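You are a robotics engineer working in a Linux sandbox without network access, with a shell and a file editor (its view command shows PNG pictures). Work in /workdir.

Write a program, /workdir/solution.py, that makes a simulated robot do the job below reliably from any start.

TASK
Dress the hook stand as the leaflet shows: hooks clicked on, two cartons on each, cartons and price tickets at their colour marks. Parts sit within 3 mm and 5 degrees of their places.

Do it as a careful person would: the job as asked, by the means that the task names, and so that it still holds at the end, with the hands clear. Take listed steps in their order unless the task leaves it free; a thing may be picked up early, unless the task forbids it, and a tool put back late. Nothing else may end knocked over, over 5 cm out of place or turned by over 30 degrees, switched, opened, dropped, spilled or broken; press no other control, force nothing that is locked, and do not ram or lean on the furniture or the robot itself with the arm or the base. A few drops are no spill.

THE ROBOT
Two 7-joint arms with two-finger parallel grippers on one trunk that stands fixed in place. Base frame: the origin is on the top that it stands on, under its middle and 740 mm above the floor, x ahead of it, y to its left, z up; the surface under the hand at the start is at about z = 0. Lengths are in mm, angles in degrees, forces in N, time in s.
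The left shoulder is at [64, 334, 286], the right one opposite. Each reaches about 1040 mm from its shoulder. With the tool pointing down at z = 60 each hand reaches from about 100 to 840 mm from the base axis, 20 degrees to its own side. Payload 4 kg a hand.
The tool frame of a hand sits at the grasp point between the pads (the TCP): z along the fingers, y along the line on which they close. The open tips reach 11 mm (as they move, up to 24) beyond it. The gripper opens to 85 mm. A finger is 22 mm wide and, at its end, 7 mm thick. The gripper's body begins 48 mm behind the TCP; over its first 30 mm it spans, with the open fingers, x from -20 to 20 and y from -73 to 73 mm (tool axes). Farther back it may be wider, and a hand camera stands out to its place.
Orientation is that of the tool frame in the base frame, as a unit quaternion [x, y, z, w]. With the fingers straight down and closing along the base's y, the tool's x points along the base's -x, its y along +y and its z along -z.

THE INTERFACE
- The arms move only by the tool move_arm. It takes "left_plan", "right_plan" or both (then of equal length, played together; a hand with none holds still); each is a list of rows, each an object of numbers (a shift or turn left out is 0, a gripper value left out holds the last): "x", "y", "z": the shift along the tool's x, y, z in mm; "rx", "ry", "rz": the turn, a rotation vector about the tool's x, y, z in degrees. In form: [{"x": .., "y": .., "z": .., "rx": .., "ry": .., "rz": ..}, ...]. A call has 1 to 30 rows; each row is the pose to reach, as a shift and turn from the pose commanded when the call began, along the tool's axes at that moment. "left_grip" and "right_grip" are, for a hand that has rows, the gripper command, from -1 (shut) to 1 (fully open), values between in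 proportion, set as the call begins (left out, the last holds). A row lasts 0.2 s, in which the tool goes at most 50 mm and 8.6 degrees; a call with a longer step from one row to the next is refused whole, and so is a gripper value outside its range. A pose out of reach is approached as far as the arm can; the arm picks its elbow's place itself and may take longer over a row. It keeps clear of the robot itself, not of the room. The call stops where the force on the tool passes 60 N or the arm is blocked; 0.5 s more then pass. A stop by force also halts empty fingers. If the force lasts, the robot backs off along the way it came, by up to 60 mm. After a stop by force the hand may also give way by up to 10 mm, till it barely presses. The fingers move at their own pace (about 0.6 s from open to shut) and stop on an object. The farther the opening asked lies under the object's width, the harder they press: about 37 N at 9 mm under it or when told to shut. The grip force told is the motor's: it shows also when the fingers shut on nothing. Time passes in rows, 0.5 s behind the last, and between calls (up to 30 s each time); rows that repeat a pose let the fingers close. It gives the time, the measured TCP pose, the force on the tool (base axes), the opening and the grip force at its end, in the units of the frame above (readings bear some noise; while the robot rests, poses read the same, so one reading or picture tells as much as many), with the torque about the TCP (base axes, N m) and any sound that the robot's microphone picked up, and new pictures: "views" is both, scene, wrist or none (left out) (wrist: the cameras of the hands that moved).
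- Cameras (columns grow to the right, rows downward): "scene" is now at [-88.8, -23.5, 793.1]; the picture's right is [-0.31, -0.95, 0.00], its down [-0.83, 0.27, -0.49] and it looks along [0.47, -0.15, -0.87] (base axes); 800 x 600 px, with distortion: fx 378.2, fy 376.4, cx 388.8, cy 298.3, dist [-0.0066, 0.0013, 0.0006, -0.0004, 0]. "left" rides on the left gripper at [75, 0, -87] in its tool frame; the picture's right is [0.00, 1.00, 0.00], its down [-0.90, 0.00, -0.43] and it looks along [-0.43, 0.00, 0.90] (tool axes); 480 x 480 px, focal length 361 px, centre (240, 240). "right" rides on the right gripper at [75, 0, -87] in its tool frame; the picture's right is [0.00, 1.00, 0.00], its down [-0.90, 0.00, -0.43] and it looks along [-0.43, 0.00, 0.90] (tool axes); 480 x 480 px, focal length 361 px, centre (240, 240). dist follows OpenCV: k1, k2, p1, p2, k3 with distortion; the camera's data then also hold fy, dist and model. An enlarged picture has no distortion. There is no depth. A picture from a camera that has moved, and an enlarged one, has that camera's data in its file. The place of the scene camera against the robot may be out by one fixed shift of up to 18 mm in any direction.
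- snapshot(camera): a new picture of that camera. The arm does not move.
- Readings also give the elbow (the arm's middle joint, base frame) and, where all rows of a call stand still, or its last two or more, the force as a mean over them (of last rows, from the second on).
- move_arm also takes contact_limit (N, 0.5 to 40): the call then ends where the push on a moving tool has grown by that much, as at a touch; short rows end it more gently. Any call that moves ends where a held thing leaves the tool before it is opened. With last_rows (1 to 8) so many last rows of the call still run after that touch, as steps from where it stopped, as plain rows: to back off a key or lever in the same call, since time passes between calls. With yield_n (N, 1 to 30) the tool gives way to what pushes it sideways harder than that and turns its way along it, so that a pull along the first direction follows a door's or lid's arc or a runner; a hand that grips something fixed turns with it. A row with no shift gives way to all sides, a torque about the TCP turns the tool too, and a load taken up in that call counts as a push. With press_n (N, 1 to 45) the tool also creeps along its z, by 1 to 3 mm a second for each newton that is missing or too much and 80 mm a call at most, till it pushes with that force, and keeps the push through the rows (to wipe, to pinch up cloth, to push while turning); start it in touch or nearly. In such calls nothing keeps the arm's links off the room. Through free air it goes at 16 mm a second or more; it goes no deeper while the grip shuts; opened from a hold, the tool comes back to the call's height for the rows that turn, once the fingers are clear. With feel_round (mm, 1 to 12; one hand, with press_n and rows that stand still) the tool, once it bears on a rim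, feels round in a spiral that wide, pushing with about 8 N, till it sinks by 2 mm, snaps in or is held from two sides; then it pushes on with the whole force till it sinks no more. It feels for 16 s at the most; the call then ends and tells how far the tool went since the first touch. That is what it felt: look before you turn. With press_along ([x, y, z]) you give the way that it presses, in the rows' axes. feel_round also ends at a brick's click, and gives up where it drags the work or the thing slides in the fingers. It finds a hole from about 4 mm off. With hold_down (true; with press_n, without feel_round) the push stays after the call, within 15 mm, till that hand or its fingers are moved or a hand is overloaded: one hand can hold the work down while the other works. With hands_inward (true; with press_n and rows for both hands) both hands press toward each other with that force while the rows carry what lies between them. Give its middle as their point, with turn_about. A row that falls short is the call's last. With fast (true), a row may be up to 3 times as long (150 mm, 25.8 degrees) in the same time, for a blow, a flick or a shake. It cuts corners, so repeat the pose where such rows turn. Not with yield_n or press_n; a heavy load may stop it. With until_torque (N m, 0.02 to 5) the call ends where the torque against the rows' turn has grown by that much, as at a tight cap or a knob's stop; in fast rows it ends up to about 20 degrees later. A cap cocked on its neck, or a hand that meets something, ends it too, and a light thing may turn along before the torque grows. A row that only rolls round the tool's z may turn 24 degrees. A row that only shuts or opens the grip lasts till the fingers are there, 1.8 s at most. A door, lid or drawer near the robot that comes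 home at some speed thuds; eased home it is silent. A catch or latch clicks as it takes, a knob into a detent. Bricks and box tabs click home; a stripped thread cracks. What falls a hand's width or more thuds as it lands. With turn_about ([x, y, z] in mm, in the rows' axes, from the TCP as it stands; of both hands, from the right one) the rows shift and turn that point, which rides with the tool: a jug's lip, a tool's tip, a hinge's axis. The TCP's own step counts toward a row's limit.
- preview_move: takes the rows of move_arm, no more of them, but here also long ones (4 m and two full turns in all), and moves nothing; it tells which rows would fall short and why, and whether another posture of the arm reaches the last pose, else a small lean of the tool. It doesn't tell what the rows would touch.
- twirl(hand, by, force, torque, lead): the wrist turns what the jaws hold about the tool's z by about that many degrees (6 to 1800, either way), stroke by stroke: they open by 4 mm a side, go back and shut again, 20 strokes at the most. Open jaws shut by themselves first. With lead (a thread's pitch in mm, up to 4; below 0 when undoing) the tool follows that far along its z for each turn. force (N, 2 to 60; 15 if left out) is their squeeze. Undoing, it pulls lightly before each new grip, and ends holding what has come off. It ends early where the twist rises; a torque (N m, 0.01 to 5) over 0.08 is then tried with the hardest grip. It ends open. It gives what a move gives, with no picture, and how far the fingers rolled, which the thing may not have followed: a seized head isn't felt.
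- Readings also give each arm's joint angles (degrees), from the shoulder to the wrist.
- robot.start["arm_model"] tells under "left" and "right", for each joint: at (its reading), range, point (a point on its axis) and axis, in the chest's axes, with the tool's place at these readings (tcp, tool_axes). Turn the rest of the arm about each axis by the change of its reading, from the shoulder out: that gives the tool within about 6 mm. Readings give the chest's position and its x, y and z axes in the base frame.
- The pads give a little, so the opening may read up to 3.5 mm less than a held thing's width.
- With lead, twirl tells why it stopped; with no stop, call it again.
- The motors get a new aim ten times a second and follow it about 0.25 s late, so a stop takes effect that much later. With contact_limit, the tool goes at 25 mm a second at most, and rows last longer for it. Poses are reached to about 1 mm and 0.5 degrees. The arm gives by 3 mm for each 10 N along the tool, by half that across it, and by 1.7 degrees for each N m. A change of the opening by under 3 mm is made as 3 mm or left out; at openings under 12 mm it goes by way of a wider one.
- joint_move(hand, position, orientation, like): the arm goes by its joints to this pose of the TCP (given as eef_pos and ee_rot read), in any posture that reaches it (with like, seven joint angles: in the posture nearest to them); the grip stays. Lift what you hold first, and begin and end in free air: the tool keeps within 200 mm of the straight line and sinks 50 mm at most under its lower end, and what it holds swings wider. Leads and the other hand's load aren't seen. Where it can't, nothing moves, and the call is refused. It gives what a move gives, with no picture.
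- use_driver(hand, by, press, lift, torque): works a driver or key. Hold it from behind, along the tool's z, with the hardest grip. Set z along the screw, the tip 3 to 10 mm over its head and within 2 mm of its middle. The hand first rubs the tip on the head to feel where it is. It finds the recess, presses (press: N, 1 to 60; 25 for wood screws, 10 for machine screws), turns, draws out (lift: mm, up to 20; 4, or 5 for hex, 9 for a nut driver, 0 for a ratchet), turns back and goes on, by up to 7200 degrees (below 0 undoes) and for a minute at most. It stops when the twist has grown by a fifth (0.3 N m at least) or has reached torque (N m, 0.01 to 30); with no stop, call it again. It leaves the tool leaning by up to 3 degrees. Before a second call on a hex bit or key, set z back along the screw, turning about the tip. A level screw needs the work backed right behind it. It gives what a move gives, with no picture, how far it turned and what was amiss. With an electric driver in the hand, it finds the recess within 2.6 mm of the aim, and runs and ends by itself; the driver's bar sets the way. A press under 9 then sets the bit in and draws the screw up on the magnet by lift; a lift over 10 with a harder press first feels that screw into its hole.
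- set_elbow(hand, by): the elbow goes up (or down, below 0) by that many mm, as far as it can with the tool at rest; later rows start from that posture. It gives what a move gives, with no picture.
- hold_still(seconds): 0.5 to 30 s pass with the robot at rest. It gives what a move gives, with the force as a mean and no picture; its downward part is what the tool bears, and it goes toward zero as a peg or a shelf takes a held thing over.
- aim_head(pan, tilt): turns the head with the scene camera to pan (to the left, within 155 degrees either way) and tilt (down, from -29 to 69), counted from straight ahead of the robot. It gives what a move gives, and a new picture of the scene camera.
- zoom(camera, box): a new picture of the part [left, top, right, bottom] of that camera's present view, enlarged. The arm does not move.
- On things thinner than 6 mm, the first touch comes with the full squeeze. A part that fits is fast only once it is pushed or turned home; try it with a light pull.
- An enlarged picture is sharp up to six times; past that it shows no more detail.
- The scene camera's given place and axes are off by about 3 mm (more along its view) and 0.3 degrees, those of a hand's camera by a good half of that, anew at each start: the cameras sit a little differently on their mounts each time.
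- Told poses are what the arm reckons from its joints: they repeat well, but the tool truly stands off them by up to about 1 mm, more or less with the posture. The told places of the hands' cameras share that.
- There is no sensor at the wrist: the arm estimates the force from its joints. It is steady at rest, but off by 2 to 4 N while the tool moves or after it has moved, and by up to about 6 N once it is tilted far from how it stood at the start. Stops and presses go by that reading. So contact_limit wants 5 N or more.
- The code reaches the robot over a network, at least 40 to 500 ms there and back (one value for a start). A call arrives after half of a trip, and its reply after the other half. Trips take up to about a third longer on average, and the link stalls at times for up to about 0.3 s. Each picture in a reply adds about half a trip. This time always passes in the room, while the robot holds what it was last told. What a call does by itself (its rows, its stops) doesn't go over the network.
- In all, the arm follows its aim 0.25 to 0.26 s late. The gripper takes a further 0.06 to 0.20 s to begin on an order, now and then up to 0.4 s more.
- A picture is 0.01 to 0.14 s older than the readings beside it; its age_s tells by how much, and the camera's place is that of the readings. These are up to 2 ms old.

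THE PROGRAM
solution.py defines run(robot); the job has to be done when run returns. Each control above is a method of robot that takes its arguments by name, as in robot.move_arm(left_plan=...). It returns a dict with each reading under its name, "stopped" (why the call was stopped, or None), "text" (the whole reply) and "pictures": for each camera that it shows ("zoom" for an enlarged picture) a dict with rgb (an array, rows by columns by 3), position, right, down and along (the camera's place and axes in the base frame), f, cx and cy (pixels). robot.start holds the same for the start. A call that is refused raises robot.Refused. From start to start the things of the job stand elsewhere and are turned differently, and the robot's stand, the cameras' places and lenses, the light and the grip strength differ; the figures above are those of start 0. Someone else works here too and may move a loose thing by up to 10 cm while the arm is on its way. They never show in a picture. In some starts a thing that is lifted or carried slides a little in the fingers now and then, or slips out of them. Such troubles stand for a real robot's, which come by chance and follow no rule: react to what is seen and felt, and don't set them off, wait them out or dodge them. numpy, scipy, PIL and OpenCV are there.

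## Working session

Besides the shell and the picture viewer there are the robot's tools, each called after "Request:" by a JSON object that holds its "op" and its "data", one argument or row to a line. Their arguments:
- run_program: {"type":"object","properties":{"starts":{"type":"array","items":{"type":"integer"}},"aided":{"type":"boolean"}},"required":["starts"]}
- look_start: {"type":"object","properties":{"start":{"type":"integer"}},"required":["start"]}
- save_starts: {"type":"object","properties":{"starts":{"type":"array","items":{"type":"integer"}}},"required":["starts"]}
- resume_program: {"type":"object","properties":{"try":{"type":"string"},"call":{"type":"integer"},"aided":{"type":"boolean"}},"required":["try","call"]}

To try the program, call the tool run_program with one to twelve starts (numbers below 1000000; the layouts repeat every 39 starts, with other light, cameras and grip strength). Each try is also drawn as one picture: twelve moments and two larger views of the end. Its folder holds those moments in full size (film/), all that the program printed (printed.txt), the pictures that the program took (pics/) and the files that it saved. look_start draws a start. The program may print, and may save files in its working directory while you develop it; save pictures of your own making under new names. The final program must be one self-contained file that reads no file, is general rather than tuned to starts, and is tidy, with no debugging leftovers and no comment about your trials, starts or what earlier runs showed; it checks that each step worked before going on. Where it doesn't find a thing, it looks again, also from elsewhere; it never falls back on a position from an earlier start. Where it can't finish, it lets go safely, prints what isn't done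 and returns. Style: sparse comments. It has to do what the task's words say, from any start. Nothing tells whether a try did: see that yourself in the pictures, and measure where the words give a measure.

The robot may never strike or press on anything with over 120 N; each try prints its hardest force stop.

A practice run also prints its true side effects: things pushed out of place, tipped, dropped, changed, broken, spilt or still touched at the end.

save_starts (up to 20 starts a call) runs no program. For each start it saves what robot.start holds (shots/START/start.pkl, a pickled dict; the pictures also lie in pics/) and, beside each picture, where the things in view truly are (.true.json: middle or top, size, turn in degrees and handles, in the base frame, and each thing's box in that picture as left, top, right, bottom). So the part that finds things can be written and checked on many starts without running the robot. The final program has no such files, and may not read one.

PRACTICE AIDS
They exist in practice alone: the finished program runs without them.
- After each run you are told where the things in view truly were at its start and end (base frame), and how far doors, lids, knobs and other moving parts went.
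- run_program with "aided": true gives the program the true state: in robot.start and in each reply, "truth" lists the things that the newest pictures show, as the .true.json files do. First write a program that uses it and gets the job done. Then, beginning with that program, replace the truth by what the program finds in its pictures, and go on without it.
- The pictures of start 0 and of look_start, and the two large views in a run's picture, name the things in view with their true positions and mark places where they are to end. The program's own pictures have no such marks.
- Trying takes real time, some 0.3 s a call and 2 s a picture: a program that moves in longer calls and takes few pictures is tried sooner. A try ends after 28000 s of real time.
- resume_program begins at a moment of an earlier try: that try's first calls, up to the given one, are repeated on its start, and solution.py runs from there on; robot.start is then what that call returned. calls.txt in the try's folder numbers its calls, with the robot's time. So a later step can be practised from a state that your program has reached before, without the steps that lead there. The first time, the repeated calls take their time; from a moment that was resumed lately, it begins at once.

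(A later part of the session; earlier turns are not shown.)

```bash
cd /workdir && cat src/e_plan.py
```

```text
# ---------------------------------------------------------------- planning

Hold = namedtuple("Hold", "tool width cost")
Job = namedtuple("Job", "name step shape paint goal near")
Descent = namedtuple("Descent", "ease opening way")
Plan = namedtuple("Plan", "action part worth X hold descent spot", defaults=[None] * 5)
LAYER = 100.0
RELEASE = {HOOK: 12.0, CARTON: 9.0, TICKET: 9.0}
HOOK_LET_GO = 12.0
ARCS = sorted(itertools.product((0, 30, 70, 120, 180, 260), (0, 60, -60, 130, -130, 220, -220), (3.0, 0.4)),
              key=lambda arc: arc[0] + 0.4 * abs(arc[1]) - 15 * arc[2])


def holds(shape, width, centre, depth, leans, best=None, turn=0.0, cost=0.0, about=np.eye(4)):
    """Tool poses in a part's frame with the tips `depth` beyond the centre and the camera on either side."""
    balls, found = hand_balls(width + 6), []
    for lean, back in itertools.product(leans, (0, 1)):
        tool = about @ pose(*centre, yaw=turn, pitch=lean, roll=180) @ pose(z=depth - tip_reach(width), yaw=180 * back)
        if shape.solid.clearance(carry(tool, balls[:, :3]), balls[:, 3]) > 1:
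            found.append(Hold(tool, width, cost if best is None else cost + abs(lean - best) / 5 + 4 * back))
    return found


def flat_holds(leans, best=None, width=50, roll=0):
    """For a ticket that lies on its face: the fingers' lower corners reach down to what it lies on."""
    found = []
    for lean in leans:
        sine, cosine = math.sin(math.radians(lean)), math.cos(math.radians(lean))
        z = np.clip(17 * cosine / 0.6, -14, 14) - 11 * sine * np.clip(cosine / 0.6, -1, 1)
        found += holds(TICKET, width, (11 * abs(cosine) - 1.7, 0, z), 0, [lean], best, cost=6, about=pose(z=19, roll=roll))
    return found


def loop_holds(s):
    """For a hook with no room round its clip: by the loop, as it lies on the table, faces up or stands on edge."""
    found = holds(HOOK, 20, carry(LOOP, (s, 0, 0)), 5, np.arange(120, 241, 10), cost=2)
    for lean in (25, 32, 39, 46, -25, -32):
        centre = carry(LOOP, (s, 0, 11 * abs(math.sin(math.radians(lean))) - WIRE))
        found += holds(HOOK, 20, centre, 0, [lean - WIRE_SLOPE], cost=2)
    for roll in (90, -90):
        found += holds(HOOK, 2 * WIRE, (0, 0, 0), 4, np.arange(-45, 46, 15), cost=4, about=LOOP @ pose(s, roll=roll))
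    return found


def clip_holds():
    """Across each of the clip's three widths, from all round; and by its corners, to turn it over."""
    found = holds(HOOK, 30, (0, 0, 20), 4, ROUND) + holds(HOOK, 14.3, (0, 0, 22), 4, ROUND, turn=90)
    found += holds(HOOK, 28, (0, 0, 0), 3, ROUND, about=pose(z=14, roll=90))
    found += holds(HOOK, 30, (5, 0, 22), 0, np.arange(36, 73, 4), cost=2)
    found += holds(HOOK, 30, (5, 0, 14), 0, np.arange(112, 145, 4), cost=2)
    for side in (1, -1):
        found += holds(HOOK, 14.3, (0, 12 * side, 21), 0, side * np.arange(116, 141, 4), turn=90, cost=4)
    return found


ROUND = np.arange(-180, 180, 4.0)
FITTING = {HOOK: holds(HOOK, 30, (1.2, 0, 24), 3.7, np.arange(-5, 45, 2.5), 20),
           CARTON: holds(CARTON, 54, (1, 0, 60), 12, np.arange(15, 46, 2.5), 20)
           + holds(CARTON, 54, (3, 0, 54), 6, np.arange(35, 53, 2.5), 45, cost=7),
           TICKET: holds(TICKET, 50, (0, 0, 31), 7.8, np.arange(17.5, 56, 2.5), 30)}
FLAT = flat_holds(np.arange(35, 56, 2.5), 47.5)
ANY = {HOOK: clip_holds() + loop_holds(35) + loop_holds(55),
       CARTON: [*holds(CARTON, 54, (0, 0, 58), 12, ROUND), *holds(CARTON, 54, (0, 0, 50), 1, ROUND),
                *holds(CARTON, 22, (0, 0, 56), 12, ROUND, turn=90)],
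       TICKET: [*holds(TICKET, 50, (0, 0, 31), 7.8, ROUND),
                *(hold for y in (-14, 0, 14) for hold in holds(TICKET, 3, (0, y, 32), 8, ROUND, turn=90))]}
ANY_FLAT = flat_holds(np.arange(40, 141, 5)) + flat_holds(np.arange(40, 141, 5), width=38, roll=90)
DRAG_GAP = 6.0


def any_holds(shape, X):
    return [hold for hold in (ANY_FLAT if lies_flat(shape, X) else ANY[shape]) if (X @ hold.tool)[2, 2] < -0.3]


def presses(shape, X, front):
    """Holds in which the finger tips merely bear on top of a part, at its middle or toward its near edge."""
    middle, solid, balls = carry(X, shape.middle), Boxes(shape.solid.at(X)), hand_balls(DRAG_GAP)
    spots = middle + [(x, y, 0) for x, y in itertools.product(range(-51, 52, 3), repeat=2)]
    tops = np.array([solid.heights(spots + shift) for shift in ((0, 0, 0), (3, 0, 0), (-3, 0, 0), (0, 3, 0), (0, -3, 0))])
    spots[:, 2] = tops[0]
    spots = spots[tops.min(0) > tops.max(0).clip(0) - 2.5]
    for out, side in itertools.product((0, 12, 25, 200) if len(spots) else (), front + np.arange(0, 360, 15)):
        spot = spots[np.linalg.norm((spots - pose(*middle, side)[:3] @ (out, 0, 0, 1))[:, :2], axis=1).argmin()]
        for lean, back in itertools.product((10, 25, 35, 45, 50, 55), (0, 180)):
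            tool = pose(*spot, side, lean, 180) @ pose(-10.5, 0, -tip_reach(DRAG_GAP), back)
            if solid.clearance(carry(tool, balls[:, :3]), balls[:, 3]) > -2:
                yield Hold(inv(X) @ tool, 0.0, 0.0)


def hanging(x, y):
    """A carton that hangs by its eye this far out on a seated hook."""
    top = carry(LOOP, (0, 0, WIRE))[2] + (x - LOOP[0, 3]) * math.tan(math.radians(WIRE_SLOPE))
    return pose(x, y, HOOK_SEAT + top - EYE_TOP)


def jobs_for(colours):
    """The leaflet's steps: each part's goal on the stand, and the pose from which it is fitted."""
    stations = list(zip(STATIONS, colours))
    jobs = [Job(f"hook at the {colour} mark", 0, HOOK, "metal", pose(0, y, HOOK_SEAT), pose(0, y, HOOK_SEAT + 35))
            for y, colour in stations]
    for step, x, row in zip((1, 2), CARTON_X, ("back", "front")):
        jobs += [Job(f"{row} {colour} carton", step, CARTON, colour, hanging(x, y), raised(hanging(HOOK_TIP + 16, y), 3.5))
                 for y, colour in stations]
    return jobs + [Job(f"{colour} ticket", 3, TICKET, colour, pose(SLOT_X, y, PLATE), pose(SLOT_X, y, SLOT_TOP + 9))
                   for y, colour in stations]


def load_balls(shape, in_hand):
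    return np.column_stack([carry(in_hand, shape.hull), np.full(len(shape.hull), 2.0)])


def lowest(tools, balls):
    return (carry(tools, balls[:, :3])[..., 2] - balls[:, 3]).min(-1)


def sets_down(hold, rest):
    """Whether a part so held can be set down on this side."""
    return (rest @ hold.tool)[2, 2] < -0.6 and lowest(rest @ hold.tool, hand_balls(hold.width)) > -1.5


def hover(tool, balls, margin=15.0):
    """The tool straight above this pose, clear of the parts on the table."""
    return raised(tool, max(LAYER + margin - lowest(tool, balls), 50))


def poses_along(way, step=15.0):
    return np.array([way[0], *(M for A, B in zip(way, way[1:]) for M in line(A, B, step))])


class Planner:
    """Finds poses and ways that keep the arm, the hand and its load clear of everything known."""

    def __init__(self, reach, world, without=()):
        self.reach, self.world, self.without = reach, world, without
        self.obstacles = Boxes([*world.obstacles(without), TABLE])
        self.tall = Boxes(HEAD_POLE + world.room + world.strangers + STAND.solid.at(world.stand))

    def gap(self, tools, balls):
        tools = np.reshape(tools, (-1, 4, 4))
        return min(self.obstacles.clearance(carry(tools, balls[:, :3]), balls[:, 3]),
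                   self.tall.clearance(self.reach.links(tools), 50.0))

    def arc(self, A, B, balls, loaded, options=ARCS):
        """The lowest clear arc from A to B, above all that may stand on the table, also where the hand cuts its corners;
        if that can be, not close round the shoulder, and with a load not near the top's edge."""
        ends = np.array([A, B])
        room = min(2.0, self.reach.room(ends) - 1)
        floor = min(LAYER + 5, lowest(ends, balls).min() - 3)
        inside = min(120.0, self.world.depth_on_top(ends[:, :3, 3]).min()) - 10 if loaded else -math.inf
        lean = min(-2.0, self.reach.lean(ends) - 4)
        tight = [self.gap(end, balls) - 2 for end in ends]

        def is_clear(poses):
            away = np.linalg.norm(poses[:, None, :3, 3] - ends[:, :3, 3], axis=2)
            return all(self.gap(M, balls) > margin for M, margin in zip(poses, np.minimum(20.0, (tight + 0.1 * away).min(1))))

        best, least = None, math.inf
        for rise, bulge, slope in options:
            way = self.reach.arc(A, B, ends[:, 2, 3].max() + rise, slope, bulge)
            fault = max(lean - self.reach.lean(way), (inside - self.world.depth_on_top(way[:, :3, 3]).min()) / 4, 0.0)
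            if fault < least - 2 * (fault > 0) and self.reach.room(way) > room and lowest(way, balls).min() > floor and is_clear(way):
                rows = [A, *paced([A, *way], STRIDE, self.reach), B]
                if is_clear(np.array([between(P, Q, 0.5) for P, Q in zip(rows, rows[2:])])):
                    best, least = way, fault
            if not least:
                break
        return best

    def route(self, A, B, balls, loaded, came_from, detour=False):
        """One arc from A to B; or else arcs by way of a pose high before the shoulder, or of where the hand came from."""
        stops = [A, B, self.reach.home, came_from, raised(A, 90), raised(B, 90)]
        arc = functools.cache(lambda i, j: self.arc(stops[i], stops[j], balls, loaded))
        for by in [(), (2,), (3,), (4, 5), (3, 2), (4, 2, 5)][detour:]:
            pairs = list(zip((0, *by), (*by, 1)))
            if (all(self.gap(stops[i], balls) > 10 and (i == 3 or self.reach.room(stops[i]) > 0) for i in by)
                    and all(arc(*pair) is not None for pair in pairs)):
                return [arc(*pair) for pair in pairs]
        return self.feel_out(A, B, balls, loaded)

    def feel_out(self, A, B, balls, loaded):
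        """Grow plain arcs from both ends toward poses picked at random, until they meet."""
        chance, trees = np.random.default_rng(0), ([(A, [])], [(B, [])])
        direct = self.reach.arc(A, B, max(A[2, 3], B[2, 3]), 0.4, 0.0)
        for _ in range(1500):
            stray = chance.uniform((-220, -220, -60, -30, -30, -60), (220, 220, 220, 30, 30, 60)) * chance.uniform(0.2, 1)
            M = moved(direct[int(chance.beta(0.5, 0.5) * (len(direct) - 1))] @ twist([0, 0, 0, *stray[3:]]), stray[:3])
            if self.reach.room(M) < 2 or self.reach.lean(M) < -10 or lowest(M, balls) < LAYER + 8 or self.gap(M, balls) < 12:
                continue
            for tree in trees:
                for near, arcs in sorted(tree, key=lambda node: np.dot(apart(node[0], M), (1, 3)) + 60 * len(node[1]))[:2]:
                    way = self.arc(near, M, balls, loaded, [(0, 0, 0.4), (0, 0, 3.0)])
                    if way is not None:
                        tree.append((M, [*arcs, np.array([near, *way])]))
                        break
            if trees[0][-1][0] is trees[1][-1][0]:
                return trees[0][-1][1] + [way[::-1] for way in trees[1][-1][1][::-1]]
        raise Trouble("there is no clear way")

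    def descent(self, tool, width, load, extras=(22, 16, 10)):
        """How easily (up to 8; impossible below 1) the hand gets to this pose and takes the load away,
        with the opening and the way out: straight up, or first back along the fingers or level, never ending under the rail."""
        best = Descent(-math.inf, 0.0, None)
        snug = min(0.0, self.obstacles.clearance(carry(tool, load[:, :3]), load[:, 3])) - 1.5
        back, flat = -tool[:3, 2], -unit(tool[:3, 2] * (1, 1, 0))
        overhang = (RAIL_TOP - LAYER) * self.world.on_plate(tool[:3, 3], 60)
        exits = [(0, None), (14, 60 * back), (14, 130 * back), (14, 60 * flat), (14, 120 * flat), (3, 90 * back)]
        for (lift, retreat), extra in itertools.product(exits, extras):
            balls = hand_balls(min(width + extra, FULL_GAP))
            ease = min(self.reach.room(tool) + 1, 8.0)
            ease = min(ease, self.gap(tool, balls)) if ease > 1 else ease
            if ease < -8:
                break
            if ease <= max(best.ease, 0):
                continue
            way = [tool] if retreat is None else [tool, raised(tool, lift), moved(raised(tool, lift), retreat)]
            way.append(hover(way[-1], balls))
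            poses = poses_along([*way, raised(way[-1], overhang)])
            ease = min(ease, self.reach.room(poses_along(way)) + 1, self.gap(poses, balls))
            ease *= (0.8 + 0.2 * extra / extras[0]) * (1 if retreat is None else 0.9)
            if ease > best.ease and self.obstacles.clearance(carry(poses, load[:, :3]), load[:, 3]) > snug:
                best = Descent(ease, width + extra, way)
            if best.ease > 5:
                break
        return best

    def taking(self, shape, X, hold, **how):
        return self.descent(X @ hold.tool, hold.width, load_balls(shape, inv(hold.tool)), **how)

    def pressing(self, X, hold):
        return self.descent(X @ hold.tool, 0.0, hand_balls(0)[:1], (DRAG_GAP,))

    def gate(self, job, tool):
        """The tool above the job's place, with the part clear of the whole stand."""
        return raised(self.world.stand @ job.near @ tool, RAIL_TOP + 25 - job.near[2, 3])

    def fitting(self, job, hold):
        """How easily the hand brings a part to its place and lets go."""
        S = self.world.stand
        near, goal = S @ job.near @ hold.tool, raised(S @ job.goal @ hold.tool, HOOK_LET_GO * (job.shape is HOOK))
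        way = poses_along([self.gate(job, hold.tool), near, goal], 25)
        room = min(self.reach.room(way), 8.0)
        return room if room < 0 else min(room, 3 * self.gap(way, hand_balls(hold.width + RELEASE[job.shape])))

    def direct(self, part, X, job):
        """The best hold by which a part that lies at X goes straight to its place."""
        shape, best = part.shape, None
        for hold in sorted(FLAT if lies_flat(shape, X) else FITTING[shape], key=lambda h: h.cost):
            if best is not None and best.worth > 24 - hold.cost:
                break
            for Y in (X @ twin for twin in shape.twins):
                descent = self.taking(shape, Y, hold)
                fitting = self.fitting(job, hold) if descent.ease > 2.2 else 0
                worth = 2 * descent.ease + fitting - hold.cost
                if fitting > 2 and (best is None or worth > best.worth):
                    best = Plan("fit", part, worth, Y, hold, descent)
        return best

    def free_spots(self, near):
        """Bare places, well apart and with room round them, the handiest first."""
        world, cells = self.world, GRID[::2, ::2].reshape(-1, 3)
        bare = cv2.erode(world.bare, np.ones((3, 3)))[::2, ::2].ravel() > 0
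        out = np.linalg.norm((cells - self.reach.shoulder)[:, :2], axis=1)
        cells = cells[bare & (world.depth_on_top(cells) > 100) & (out > 250) & (out < 620)]
        things = world.obstacles(self.without)
        cost = [np.linalg.norm(cell - near) / 15 + abs(np.linalg.norm((cell - self.reach.shoulder)[:2]) - 420) / 8
                + max(self.reach.shoulder[0] - cell[0], 0) / 3 - things.clearance(cell[None] + (0, 0, 30), 50.0)
                for cell in cells]
        spots = []
        for cell in cells[np.argsort(cost)]:
            spots += [cell] * all(np.linalg.norm(cell - spot) > 70 for spot in spots)
        return spots[:20]

    def goes_on(self, part, X, job):
        """Whether a part that lies at X is easily taken to its place, or else turned toward upright."""
        shape = part.shape
        if X[2, 2] > 0.9 or lies_flat(shape, X):
            plan = self.direct(part, X, job)
            return plan is not None and plan.worth > (16 if X[2, 2] > 0.9 else 4)
        better = [rest for rest in shape.rests if rest[2, 2] > X[2, 2] + 0.5]
        return any(self.taking(shape, X, hold).ease > 3.5 for hold in ANY[shape]
                   if (X @ hold.tool)[2, 2] < -0.5 and any(sets_down(hold, rest) for rest in better))

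    def parking(self, part, hold, rest, spots, job):
        """Where the part, so held, can be set down on this side; with a job, so that it goes on from there."""
        if not sets_down(hold, rest):
            return None
        places = (pose(*cell, yaw + heading(self.world.stand)) @ rest
                  for cell, yaw in itertools.product(spots, (0, 25, -25, 180, 155, -155, 50, -50, 90, -90, 130, -130)))
        room = (Y for Y in places if self.taking(part.shape, raised(Y, 8), hold, extras=(14,)).ease > 5)
        return next((Y for Y in itertools.islice(room, 30) if not job or self.goes_on(part, Y, job)), None)

    def shifting(self, part, job):
        """A hold by which the part can be set down elsewhere, upright if that can be, and so be taken anew."""
        shape, X = part.shape, part.X
        takes = [(self.taking(shape, X, hold), hold) for hold in any_holds(shape, X)]
        takes = sorted((take for take in takes if take[0].ease > 1),
                       key=lambda take: 3 * (X @ take[1].tool)[2, 2] - take[0].ease + take[1].cost)
        spots = self.free_spots(part.middle) if takes else ()
        options = itertools.product((job, None) if job else (None,), shape.rests)
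        for onward, rest in sorted(options, key=lambda option: np.clip(round(X[2, 2] - option[1][2, 2]), -1, 1)):
            for descent, hold in [take for take in takes if sets_down(take[1], rest)][:4]:
                spot = self.parking(part, hold, rest, spots, onward)
                if spot is not None:
                    cost = (14 if rest[2, 2] > 0.9 else 24) + 10 * (onward is not job)
                    return Plan("shift", part, 2 * descent.ease - cost, X, hold, descent, spot)
        return None

    def room_at(self, tools, balls):
        room = self.reach.room(tools) + 1
        return room - 30 if room < 1 else min(room, self.gap(tools, balls))

    def dragging(self, part):
        """A way to draw a part that can't be gripped, under the finger tips, to where there is more room for the hand."""
        world, shape, X, middle, balls = self.world, part.shape, part.X, part.middle, hand_balls(DRAG_GAP)
        front, on_plate = heading(world.stand), world.on_plate(middle)
        grips = any_holds(shape, X)[::1 if shape is TICKET else 3]
        tips = [hold for hold in presses(shape, X, front) if self.room_at(X @ hold.tool, balls) > 1.2]
        snug = min(2.0, self.obstacles.clearance(carry(raised(X, 4), shape.hull), 0.0) - 0.5)

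        def room(Y):
            hand = max((self.room_at(Y @ hold.tool, hand_balls(hold.width + 16)) for hold in grips), default=-12)
            return np.clip(hand, -12, 4) + 0.1 * self.obstacles.clearance(carry(Y, shape.middle[None]) + (0, 0, 85), 0.0)

        ways, now = [], room(X)
        for x, y, turn in itertools.product(range(-90, 91, 15), (0, 25, -25, 55, -55), (0, 25, -25, 50, -50, 75, -75)):
            way = poses_along([X, pose(*middle, front) @ pose(x, y, 0, turn - front) @ moved(X, -middle)], 10)
            end = carry(way[-1], shape.middle)
            if (tips and world.on_plate(end, -10 if on_plate else 10) == on_plate and world.depth_on_top(end) > 50
                    and self.obstacles.clearance(carry(way, shape.hull) + (0, 0, 4), 0.0) > snug):
                ways.append((room(way[-1]) - now - math.hypot(x, y) / 60 - abs(turn) / 40, way))
        for gain, way in sorted((item for item in ways if item[0] > 0.7), key=lambda item: -item[0])[:80]:
            for hold in tips[::1 + len(tips) // 100]:
                if self.room_at(way[-1] @ hold.tool, balls) > 1 and self.room_at(way @ hold.tool, balls) > 1:
                    there, back = (self.pressing(Y, hold) for Y in (X, way[-1]))
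                    if min(there.ease, back.ease) > 0.8:
                        return Plan("drag", part, gain - 60, X, hold, there, way[-1])
        return None
```

```bash
cd /workdir && cat src/d_world.py
```

```text
# ---------------------------------------------------------------- what stands where

CELL, BARE_SHARE = 20.0, 0.2
GRID = np.stack(np.meshgrid(np.arange(-700, 900, CELL), np.arange(-1300, 1300, CELL), [0.0], indexing="ij"), -1)[:, :, 0]
CELLS = GRID.reshape(-1, 3)
RESTING, TIPPED = (5, 5, 0.7, 0.5, 0.5, 8), (5, 5, 0.7, 0.5, 12, 8)
LEANING, STUDIED = (6, 6, 5, 8, 8, 8), (1.5, 1.5, 0.7, 1, 1, 2)
HEAD_POLE = [box((-50, 50), (-48, 48), (0, 90)), box((-110, 82), (-30, 30), (80, 120)),
             box((-110, 22), (-25, 25), (115, 850))]


Hint = namedtuple("Hint", "paint view spot size")


class Part:
    """X is its pose if known; `on_stand` the same against the stand that bears it; `job` is set once it sits right."""

    def __init__(self, shape, paint):
        self.shape, self.paint = shape, paint
        self.X = self.on_stand = self.job = self.last_seen = None
        self.range, self.spread = math.inf, RESTING
        self.unsearched, self.unstudied = np.ones((2, len(CELLS)))

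    def forget(self):
        self.last_seen = self.last_seen if self.X is None else self.middle
        self.X = self.on_stand = self.job = None
        self.unsearched, self.unstudied = np.ones((2, len(CELLS)))

    def odds(self, pockets):
        """How likely the part is at each cell, before any search."""
        spots = [(self.last_seen, 100, 80)] * (self.last_seen is not None)
        spots += [(P[:3, 3], 15, 40) for P in pockets if self.shape is TICKET]
        return 1 + sum(weight * np.exp(-np.linalg.norm((CELLS - spot)[:, :2], axis=1) / spread) for spot, weight, spread in spots)

    @property
    def middle(self):
        return carry(self.X, self.shape.middle)


def pocket(shape, X):
    """The rack's pocket, none or one, in which a part stands."""
    racked = shape is TICKET and X[2, 2] > 0.9 and -4 < X[2, 3] - RACK_FLOOR < 2.5
    return [level(X @ pose(z=4.5), 0.0)] if racked else []


def rack(pockets):
    return [b for P in pockets for b in POCKET.at(P)]


def askew(shape, X):
    """How freely an upright part may have moved; a racked ticket can tip in its pocket."""
    return RESTING if shape.is_level(X) else TIPPED


def lies_flat(shape, X):
    return shape is TICKET and X[2, 0] > 0.8


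def find_stand(view, spots, blocks=NOTHING):
    """The stand, in any turn, with its middle near one of these spots."""
    hits = []
    for spot in spots:
        poses = [pose(*spot, 0, yaw) @ pose(-STAND.middle[0]) for yaw in range(0, 360, 15)]
        hits += match(STAND, "stand", view, poses, 70, count=2)
    hits = sorted(hits, key=lambda hit: -hit[0])[:8]
    fits = [fit(STAND, "stand", X, [view], (30, 30, 6, 0.3, 0.3, 12), 20, blocks=blocks) for _, X in hits]
    return max(fits, key=merit, default=Fit(None, 0.0, 0, 0.0))


class World:
    def __init__(self, stand, own_base, other_base):
        self.stand = stand
        self.parts = [Part(HOOK, "metal") for _ in STATIONS]
        self.parts += [Part(shape, colour) for shape in (CARTON, CARTON, TICKET) for colour in COLOURS]
        self.own_base = [box((-48, 48), (-48, 48), (0, 345), pose(*own_base[:2]))]
        self.robot = HEAD_POLE + [box((-48, 48), (-48, 48), (0, 170), pose(*other_base[:2])),
                                  box((-130, 55), (-95, 95), (170, 800), pose(*other_base[:2]))]
        self.bare, self.votes = None, np.zeros((2, len(CELLS)))
        self.top, self.room, self.strangers, self.pockets, self.colours = None, [], [], [], ()
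        self.hints = []

    def known(self, without=()):
        return [part for part in self.parts if part.X is not None and part not in without]

    def things(self, without=()):
        return [b for part in self.known(without) for b in part.shape.solid.at(part.X)] + rack(self.pockets)

    def obstacles(self, without=()):
        fixed = self.robot + self.own_base + self.room + self.strangers
        return Boxes(STAND.solid.at(self.stand) + self.things(without) + fixed)

    def screens(self, without=()):
        """What may stand between a camera and a part."""
        seen = [b for part in self.known(without) for b in part.shape.drawn.at(part.X)]
        return seen + rack(self.pockets) + STAND.solid.at(self.stand) + HEAD_POLE + self.own_base

    def alike(self, part):
        """What else has this part's paint."""
        boxes = [b for other in self.known([part]) if other.paint == part.paint for b in other.shape.drawn.at(other.X)]
        return Boxes(boxes + [mark for mark, colour in zip(Boxes(MARKS).at(self.stand), self.colours) if colour == part.paint])

    def set_stand(self, S):
        self.stand = S
        for part in self.parts:
            if part.on_stand is not None:
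                part.X = S @ part.on_stand

    def marks(self, views, S):
        """For each station, how much of each colour its mark shows, summed over the points in view; and their number."""
        shown, count = np.zeros((len(STATIONS), len(COLOURS))), np.zeros(len(STATIONS))
        blocks = Boxes(self.things() + STAND.solid.at(S))
        for view, (i, (F, half)) in itertools.product(views, enumerate(MARKS)):
            points = carry(S @ F, [(x * half[0], y * half[1], 1) for x in (-0.5, 0.5) for y in np.linspace(-0.85, 0.85, 7)])
            uv = view.project(points[view.shows(points, blocks)])[0]
            if len(uv):
                shown[i] += [sample(view.paint(colour), uv).sum() for colour in COLOURS]
                count[i] += len(uv)
        return shown, count

    def depth_on_top(self, points):
        """How far inside the top's outline the points lie."""
        low, high = self.top
        return np.minimum(points[..., :2] - low, high - points[..., :2]).min(-1)

    def chart(self, view):
        """Note where this view shows bare table; from that, the top's outline and what else stands on it."""
        uv, depth = view.project(CELLS)
        paint = cv2.blur(view.paint("table") * ramp(view.light, -0.9, -0.6), (7, 7))
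        known = STAND.solid.at(self.stand) + self.things()
        seen = view.shows(CELLS, Boxes(known)) & (depth < 1100)
        self.votes += [seen & (sample(paint, uv) > 0.93), seen]
        self.bare = np.uint8(self.votes[0] > BARE_SHARE * self.votes[1]).reshape(GRID.shape[:2])
        _, labels, stats, _ = cv2.connectedComponentsWithStats(
            cv2.morphologyEx(self.bare, cv2.MORPH_OPEN, np.ones((3, 3))), connectivity=4)
        top = np.isin(labels, 1 + np.flatnonzero(stats[1:, cv2.CC_STAT_AREA] > 60))
        rows, columns = np.flatnonzero(top.sum(1) > 14), np.flatnonzero(top.sum(0) > 5)
        if not len(rows) or not len(columns):
            return
        low, high = GRID[rows[0], columns[0], :2] - CELL / 2, GRID[rows[-1], columns[-1], :2] + CELL / 2
        self.top = low, high
        far, tall = 3000, (-100, 2000)
        self.room = [box((-far, low[0]), (-far, far), tall), box((-far, far), (-far, low[1] - 170), tall),
                     box((-far, far), (high[1] + 170, far), tall)]
        unseen = (self.depth_on_top(GRID) > 0) & (self.bare == 0)
        explained = Boxes(known + self.robot + self.own_base)
        unseen &= ~explained.crossed(ZENITH, CELLS, 1.0, 25.0).reshape(unseen.shape)
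        unseen = cv2.morphologyEx(np.uint8(unseen), cv2.MORPH_OPEN, np.ones((5, 5)))
        unseen = cv2.morphologyEx(unseen, cv2.MORPH_CLOSE, np.ones((7, 7)))
        self.strangers = []
        for x, row in zip(GRID[:, 0, 0], unseen):
            ends = GRID[0, :, 1][np.flatnonzero(np.diff(row, prepend=0))].reshape(-1, 2) - CELL / 2
            self.strangers += [box((x - CELL / 2, x + CELL / 2), ys, (0, 280)) for ys in ends]

    def in_sight(self, view, spots=CELLS + (0, 0, 20)):
        """The spots at which this view would show a part well."""
        near = np.linalg.norm(spots - view.eye, axis=1) < 570
        near[near] = view.shows(spots[near], Boxes(self.screens()), 40)
        return near

    def open_ground(self):
        taken = Boxes(self.robot + self.own_base + self.strangers).crossed(ZENITH, CELLS)
        return (self.depth_on_top(CELLS) > 0) * np.where(taken, 0.2, 1.0)

    def likely(self, parts):
        """How much each cell is worth searching for these parts."""
        return sum(part.odds(self.pockets) * part.unsearched for part in parts) * self.open_ground()

    def lead(self, parts):
        """The likeliest patch that may be one of these parts, if it is worth more than a search."""
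        ground = self.open_ground()
        odds = {paint: ground * sum(part.odds(self.pockets) * part.unstudied for part in parts if part.paint == paint)
                for paint in {part.paint for part in parts}}

        def worth(hint):
            near = odds[hint.paint][np.linalg.norm((CELLS - hint.spot)[:, :2], axis=1) < 35]
            return near.mean() * hint.size ** 2 * (0.3 if hint.paint == "metal" else 1.0) if len(near) else 0.0

        best = max((hint for hint in self.hints if hint.paint in odds), key=worth, default=None)
        return best if best and worth(best) > 0.02 * self.likely(parts).max() else None

    def measure(self, part, X, views, reach=6.0, spread=None):
        X = raised(X, RACK_FLOOR - X[2, 3]) if pocket(part.shape, X) and spread != LEANING else X
        blocks = Boxes(self.screens([part]) + rack(pocket(part.shape, X)))
        return fit(part.shape, part.paint, X, views, spread or part.spread, reach, blocks=blocks, alike=self.alike(part))

    def measure_stand(self, view, reach):
        blocks = Boxes(self.things() + HEAD_POLE + self.own_base)
        return fit(STAND, "stand", self.stand, [view], (reach, reach, 0.7, 0.15, 0.15, reach / 4), reach, blocks=blocks)

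    def note_pockets(self, view):
        """The rack's pockets are kept in mind when their tickets have gone, for as long as the rack is there."""
        filled = [P for part in self.known() for P in pocket(part.shape, part.X)]
        self.pockets = filled + [P for P in self.pockets if all(apart(P, Q)[0] > 18 for Q in filled)
                                 and share_round(view, "table", P[:3, 3], (8, 16)) < 0.7]

    def check(self, view, skip=()):
        """Measure anew the loose parts in this view, and forget those that have gone."""
        for part in self.known(skip):
            distance = np.linalg.norm(part.middle - view.eye)
            if part.on_stand is not None or distance > 600 or not view.shows(part.middle[None], border=0)[0]:
                continue
            result = self.measure(part, part.X, [view], 3.0)
            if not is_sound(result, part.shape):
                result = max(result, self.measure(part, part.X, [view], 7.0), key=merit)
            gone = result.fill < (0.15 if part.shape is HOOK else -0.4) or distance < 330 and result.support < 0.4
            if is_sound(result, part.shape):
                if distance < min(part.range + 30, 350) or part.shape.differs(part.X, result.X) > 7:
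                    part.X, part.range = result.X, distance
            elif gone and result.seen > 25 and shows_face(view, part.shape, part.X):
                note("  lost", part.paint, six(part.X), np.round(result[1:], 2))
                part.forget()

    def search(self, views, skip=()):
        """Look in the last view for the parts whose places aren't known. One that hasn't been seen before
        stands upright, and must agree with all the views; any other patch is noted, to be studied."""
        view = views[-1]
        for paint in (*COLOURS, "metal"):
            self.hints = [hint for hint in self.hints if hint.paint != paint or not self.in_sight(view, hint.spot[None])[0]]
            for spot, size in self.blobs(view, paint) if self.missing(paint, skip) else ():
                hidden = self.explained(view, paint)
                if sample(hidden, spot[None])[0] > 0.5:
                    continue
                kinds = {part.shape: part for part in self.missing(paint, skip) if part.last_seen is None}.values()
                found = [(result, part) for part in kinds for result in self.identify(views, part, spot, hidden)]
                if found:
                    result, part = max(found, key=lambda pair: merit(pair[0]))
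                    self.enter(part, result.X, view, askew(part.shape, result.X))
                    note("  found", len(part.shape.points), paint, six(part.X), np.round(result[1:], 2))
                else:
                    self.hints.append(Hint(paint, view, view.ground(spot, 20.0), size))
        self.note_pockets(view)
        passed = np.where(self.in_sight(view), 0.25, 1.0)
        for part in self.parts:
            part.unsearched *= passed

    def missing(self, paint, skip=()):
        return [part for part in self.parts if part.paint == paint and part.X is None and part not in skip]

    def enter(self, part, X, view, spread):
        part.X, part.range, part.spread = X, np.linalg.norm(carry(X, part.shape.middle) - view.eye), spread
        if part.shape is CARTON and X[2, 2] > 0.9 and X[2, 3] > 50 and self.on_plate(X[:3, 3]):
            part.on_stand = inv(self.stand) @ X
        self.hints = [hint for hint in self.hints if hint.paint != part.paint
                      or not Boxes(part.shape.solid.at(X)).crossed(hint.view.eye, hint.spot[None], 2.0, 8.0)[0]]

    def explained(self, view, paint):
        """The pixels where known things, or things too bulky for a part, may show this paint."""
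        stand = STAND.solid.at(self.stand)
        boxes = [b for part in self.known() if paint in ("metal", part.paint) for b in part.shape.solid.at(part.X)]
        rows, columns = np.mgrid[2:view.size[1]:4, 2:view.size[0]:4]
        other = np.max([view.paint(name) for name in ("table", "wood", *COLOURS)], axis=0) < 0.5
        other = np.uint8(other & (view.mask(view.outline(stand), grow=3) + view.fingers == 0))[rows, columns]
        scale = view.focal[0] / np.linalg.norm(view.ground(view.centre) - view.eye) / 4
        other = cv2.morphologyEx(cv2.morphologyEx(other, cv2.MORPH_OPEN, disc(1)), cv2.MORPH_CLOSE, disc(math.ceil(14 * scale)))
        bulk = cv2.dilate(cv2.morphologyEx(other, cv2.MORPH_OPEN, disc(math.ceil(30 * scale))), disc(1))
        if paint in HUES:
            known = view.mask(view.outline(boxes + Boxes(MARKS).at(self.stand)), grow=3)
        else:
            known = view.mask(view.outline(boxes + stand[1:]), grow=2) | view.fingers
            ground = view.ground(np.stack([columns.ravel(), rows.ravel()], 1))
            bulk |= ((self.depth_on_top(ground) < 12) | Boxes(self.robot + self.own_base).crossed(view.eye, ground)).reshape(rows.shape)
        return np.float32(known | cv2.resize(bulk, tuple(view.size), interpolation=cv2.INTER_NEAREST))

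    def shown(self, view, paint):
        """The pixels that show this paint with nothing known to account for it."""
        if paint in HUES:
            return cv2.morphologyEx(view.paint(paint), cv2.MORPH_CLOSE, disc(4)) * (1 - self.explained(view, paint))
        plate = view.mask(view.outline(STAND.solid.at(self.stand)[:1]), grow=2)
        marks = view.mask(view.outline(Boxes(MARKS).at(self.stand)), grow=3)
        painted = sum(view.paint(colour) for colour in COLOURS).clip(0, 1)
        dark = np.median(view.light[plate > 0]) if plate.any() else 0.0
        silver = view.paint("metal") * np.where(plate, ramp(view.light - dark, 0.35, 0.55), 1.0)
        fine = view.fine * (1 - view.mask(view.outline(rack(self.pockets)), grow=3))
        return np.float32(np.maximum(fine, silver) * (1 - cv2.dilate(painted, disc(4)) * (1 - marks)) * (1 - self.explained(view, paint)))

    def blobs(self, view, paint):
        """Patches that could be a part of this paint: their middles and sizes (up to 1), the plainest first."""
        shown = self.shown(view, paint)
        if paint == "metal":
            scale = view.focal[0] / view.eye[2]
            density = cv2.GaussianBlur(shown, (0, 0), 17 * scale)
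            peaks = (density == cv2.dilate(density, np.ones((int(50 * scale),) * 2))) & (density > 0.06)
            middles, sizes = np.argwhere(peaks)[:, ::-1] + 0.5, np.minimum(density[peaks] / 0.3, 1)
            spots = view.ground(middles, 12.0)
        else:
            _, _, stats, middles = cv2.connectedComponentsWithStats(np.uint8(shown > 0.5))
            middles = middles[1:] + 0.5
            spots = view.ground(middles, 25.0)
            area = stats[1:, cv2.CC_STAT_AREA] * (view.project(spots)[1] / view.focal[0]) ** 2
            sizes = np.minimum(area / 900, 1) * (area > 100) * (area < 16000)
        distance = np.linalg.norm(spots - view.eye, axis=1)
        worth = sizes * (distance < 650) * (self.depth_on_top(spots) > -30) / distance ** 2
        worth *= np.where(view.shows(spots, border=30), 1, 0.1)
        ranked = (i for i in np.argsort(-worth) if worth[i] > 0)
        return [(middles[i], sizes[i]) for i in ranked
                if self.on_plate(spots[i], 60) or share_round(view, "table", spots[i], (50, 65)) > 0.2][:8]

    def on_plate(self, points, margin=0.0):
        return np.all(np.abs(carry(inv(self.stand), points)[..., :2] - (50, 0)) < np.array([85, 190]) + margin, axis=-1)

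    def can_be(self, shape, X):
        """No part is sunk into the table or the plate."""
        return Boxes([TABLE, STAND.solid.at(self.stand)[0]]).clearance(carry(X, shape.hull), 0.0) > -(4 if shape is HOOK else 2.5)

    def identify(self, views, part, spot, hidden):
        """Upright poses in which the part may be the patch at this spot of the last view."""
        view, shape = views[-1], part.shape
        rest = pose(z=RACK_FLOOR) if shape is TICKET else shape.rests[0]
        x, y, z = view.ground(spot, carry(rest, shape.middle)[2])
        if shape is TICKET and share_round(view, "wood", (x, y, z), (12, 24, 34)) < 0.1:
            return
        poses = [pose(x, y, 0, yaw) @ rest for yaw in range(0, 360 // len(shape.twins), 6 if shape is HOOK else 12)]
        for score, X in match(shape, part.paint, view, poses, 38, hidden, 4):
            if score < 0.35:
                continue
            X = self.measure(part, X, [view], 3.0 if shape is HOOK else 6.0, RESTING).X
            near = [v for v in views if np.linalg.norm(v.eye - X[:3, 3]) < 620]
            if any(v.shows(carry(X, shape.hull)).mean() > 0.85 for v in near):
                result = self.measure(part, X, near, 4.0, RESTING)
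                if shape is TICKET and result.support < 0.85:
                    other = self.measure(part, X, near, 6.0, TIPPED)
                    result = other if merit(other) > merit(result) + 0.08 else result
                if is_sound(result, shape) and (shape is not TICKET or shows_rack(view, result.X[:3, 3])):
                    yield result

    def carve(self, views, paint, spot):
        """A cloud of cubes round a spot, each with the views' votes for and against this paint;
        its corner, and the middle and size (in cubes) of its thickest lump."""
        cubes, pro, con, screens = CUBES + (*spot[:2], 0), 0.0, 0.0, Boxes(self.screens())
        for view in views:
            shown = cv2.dilate(self.shown(view, paint), disc(1))
            unclear = np.max([shown, self.explained(view, paint), view.fingers, view.body(paint) * (paint in HUES)], axis=0)
            uv, depth = view.project(cubes)
            pro = pro + sample(shown, uv)
            con = con + sample(np.float32(1 - unclear), uv) * (depth < sample(view.depths(screens), uv) + 8)
        cloud = (pro - 1.5 * con) / np.maximum(pro + con, max(2, 0.6 * len(views)))
        cloud[self.on_plate(cubes) & (cubes[..., 2] < PLATE - 1)] = -1
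        solid = np.float32(cloud > 0.55)
        nearness = np.exp(-(np.linalg.norm(cubes - spot, axis=-1) / 90) ** 2)
        peak = cubes[np.unravel_index((ndimage.gaussian_filter(solid, 5) * nearness).argmax(), solid.shape)]
        lump = cubes[(solid > 0) & (np.linalg.norm(cubes - peak, axis=-1) < 75)]
        return cloud, cubes[0, 0, 0], lump.mean(0) if len(lump) else spot, len(lump)

    def make_out(self, views, paint, cloud, corner, centre):
        """Enter the missing part that this lump is, however it lies."""
        found = []
        for part in {part.shape: part for part in sorted(self.missing(paint), key=lambda p: p.last_seen is not None)}.values():
            for score, X in nestle(part.shape, cloud, corner, centre):
                if score > 0.2:
                    result = self.measure(part, X, views, 5.0, LEANING)
                    result = self.measure(part, result.X, views, 3.0, LEANING)
                    note("  try", len(part.shape.points), round(score, 2), six(X), six(result.X), np.round(result[1:], 2))
                    good = is_sound(result, part.shape) or len(views) > 3 and is_likely(result, part.shape)
                    if good and self.can_be(part.shape, result.X):
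                        found.append((merit(result) + 0.3 * score + 0.3 * (part.shape is CARTON), result.X, part))
        if found:
            _, X, part = max(found, key=lambda item: item[0])
            X = max((X @ twin for twin in part.shape.twins), key=lambda Y: Y[2, 0])
            if part.shape is TICKET:
                screens = Boxes(self.screens())
                X = right_way_up(max(views, key=lambda v: face_on(v, X) * v.shows(carry(X, TICKET.inner), screens).mean() ** 2), X)
            self.enter(part, X, views[-1], STUDIED)
            note("  made out", len(part.shape.points), paint, six(part.X))
        return bool(found)


def face_on(view, X):
    return abs(unit(carry(inv(X), view.eye) - TICKET.middle)[0])


def shows_face(view, shape, X):
    """A ticket can't be measured edge on."""
    return shape is not TICKET or face_on(view, X) > 0.25


def parallax(views, point):
    rays = unit(np.array([view.eye for view in views]) - point)
    return math.degrees(math.acos(min((rays @ rays.T).min(), 1.0)))


def share_round(view, paint, spot, radii):
    """The share of a paint on these rings round a spot."""
    rings = np.array([pose(*spot[:2], 4, yaw) @ (r, 0, 0, 1) for r in radii for yaw in range(0, 360, 12)])[:, :3]
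    rings = rings[view.shows(rings)]
    return sample(view.paint(paint), view.project(rings)[0]).mean() if len(rings) else 0.0


def shows_rack(view, spot):
    return share_round(view, "wood", spot, (10, 16, 22)) > max(0.1, 2 * share_round(view, "table", spot, (10, 16, 22)))


def is_sound(result, shape):
    """Whether a fit is good enough to tell a new find."""
    if shape is HOOK:
        return result.support + result.fill > 1.25 and result.fill > 0.5 and result.seen > 90
    return result.support > 0.62 and merit(result) > 0.92 and result.seen > 40


def is_likely(result, shape):
    """Whether a fit is good enough to confirm a part where it is expected."""
    return result.support > 0.5 and result.fill > (0.45 if shape is HOOK else 0.2)
```

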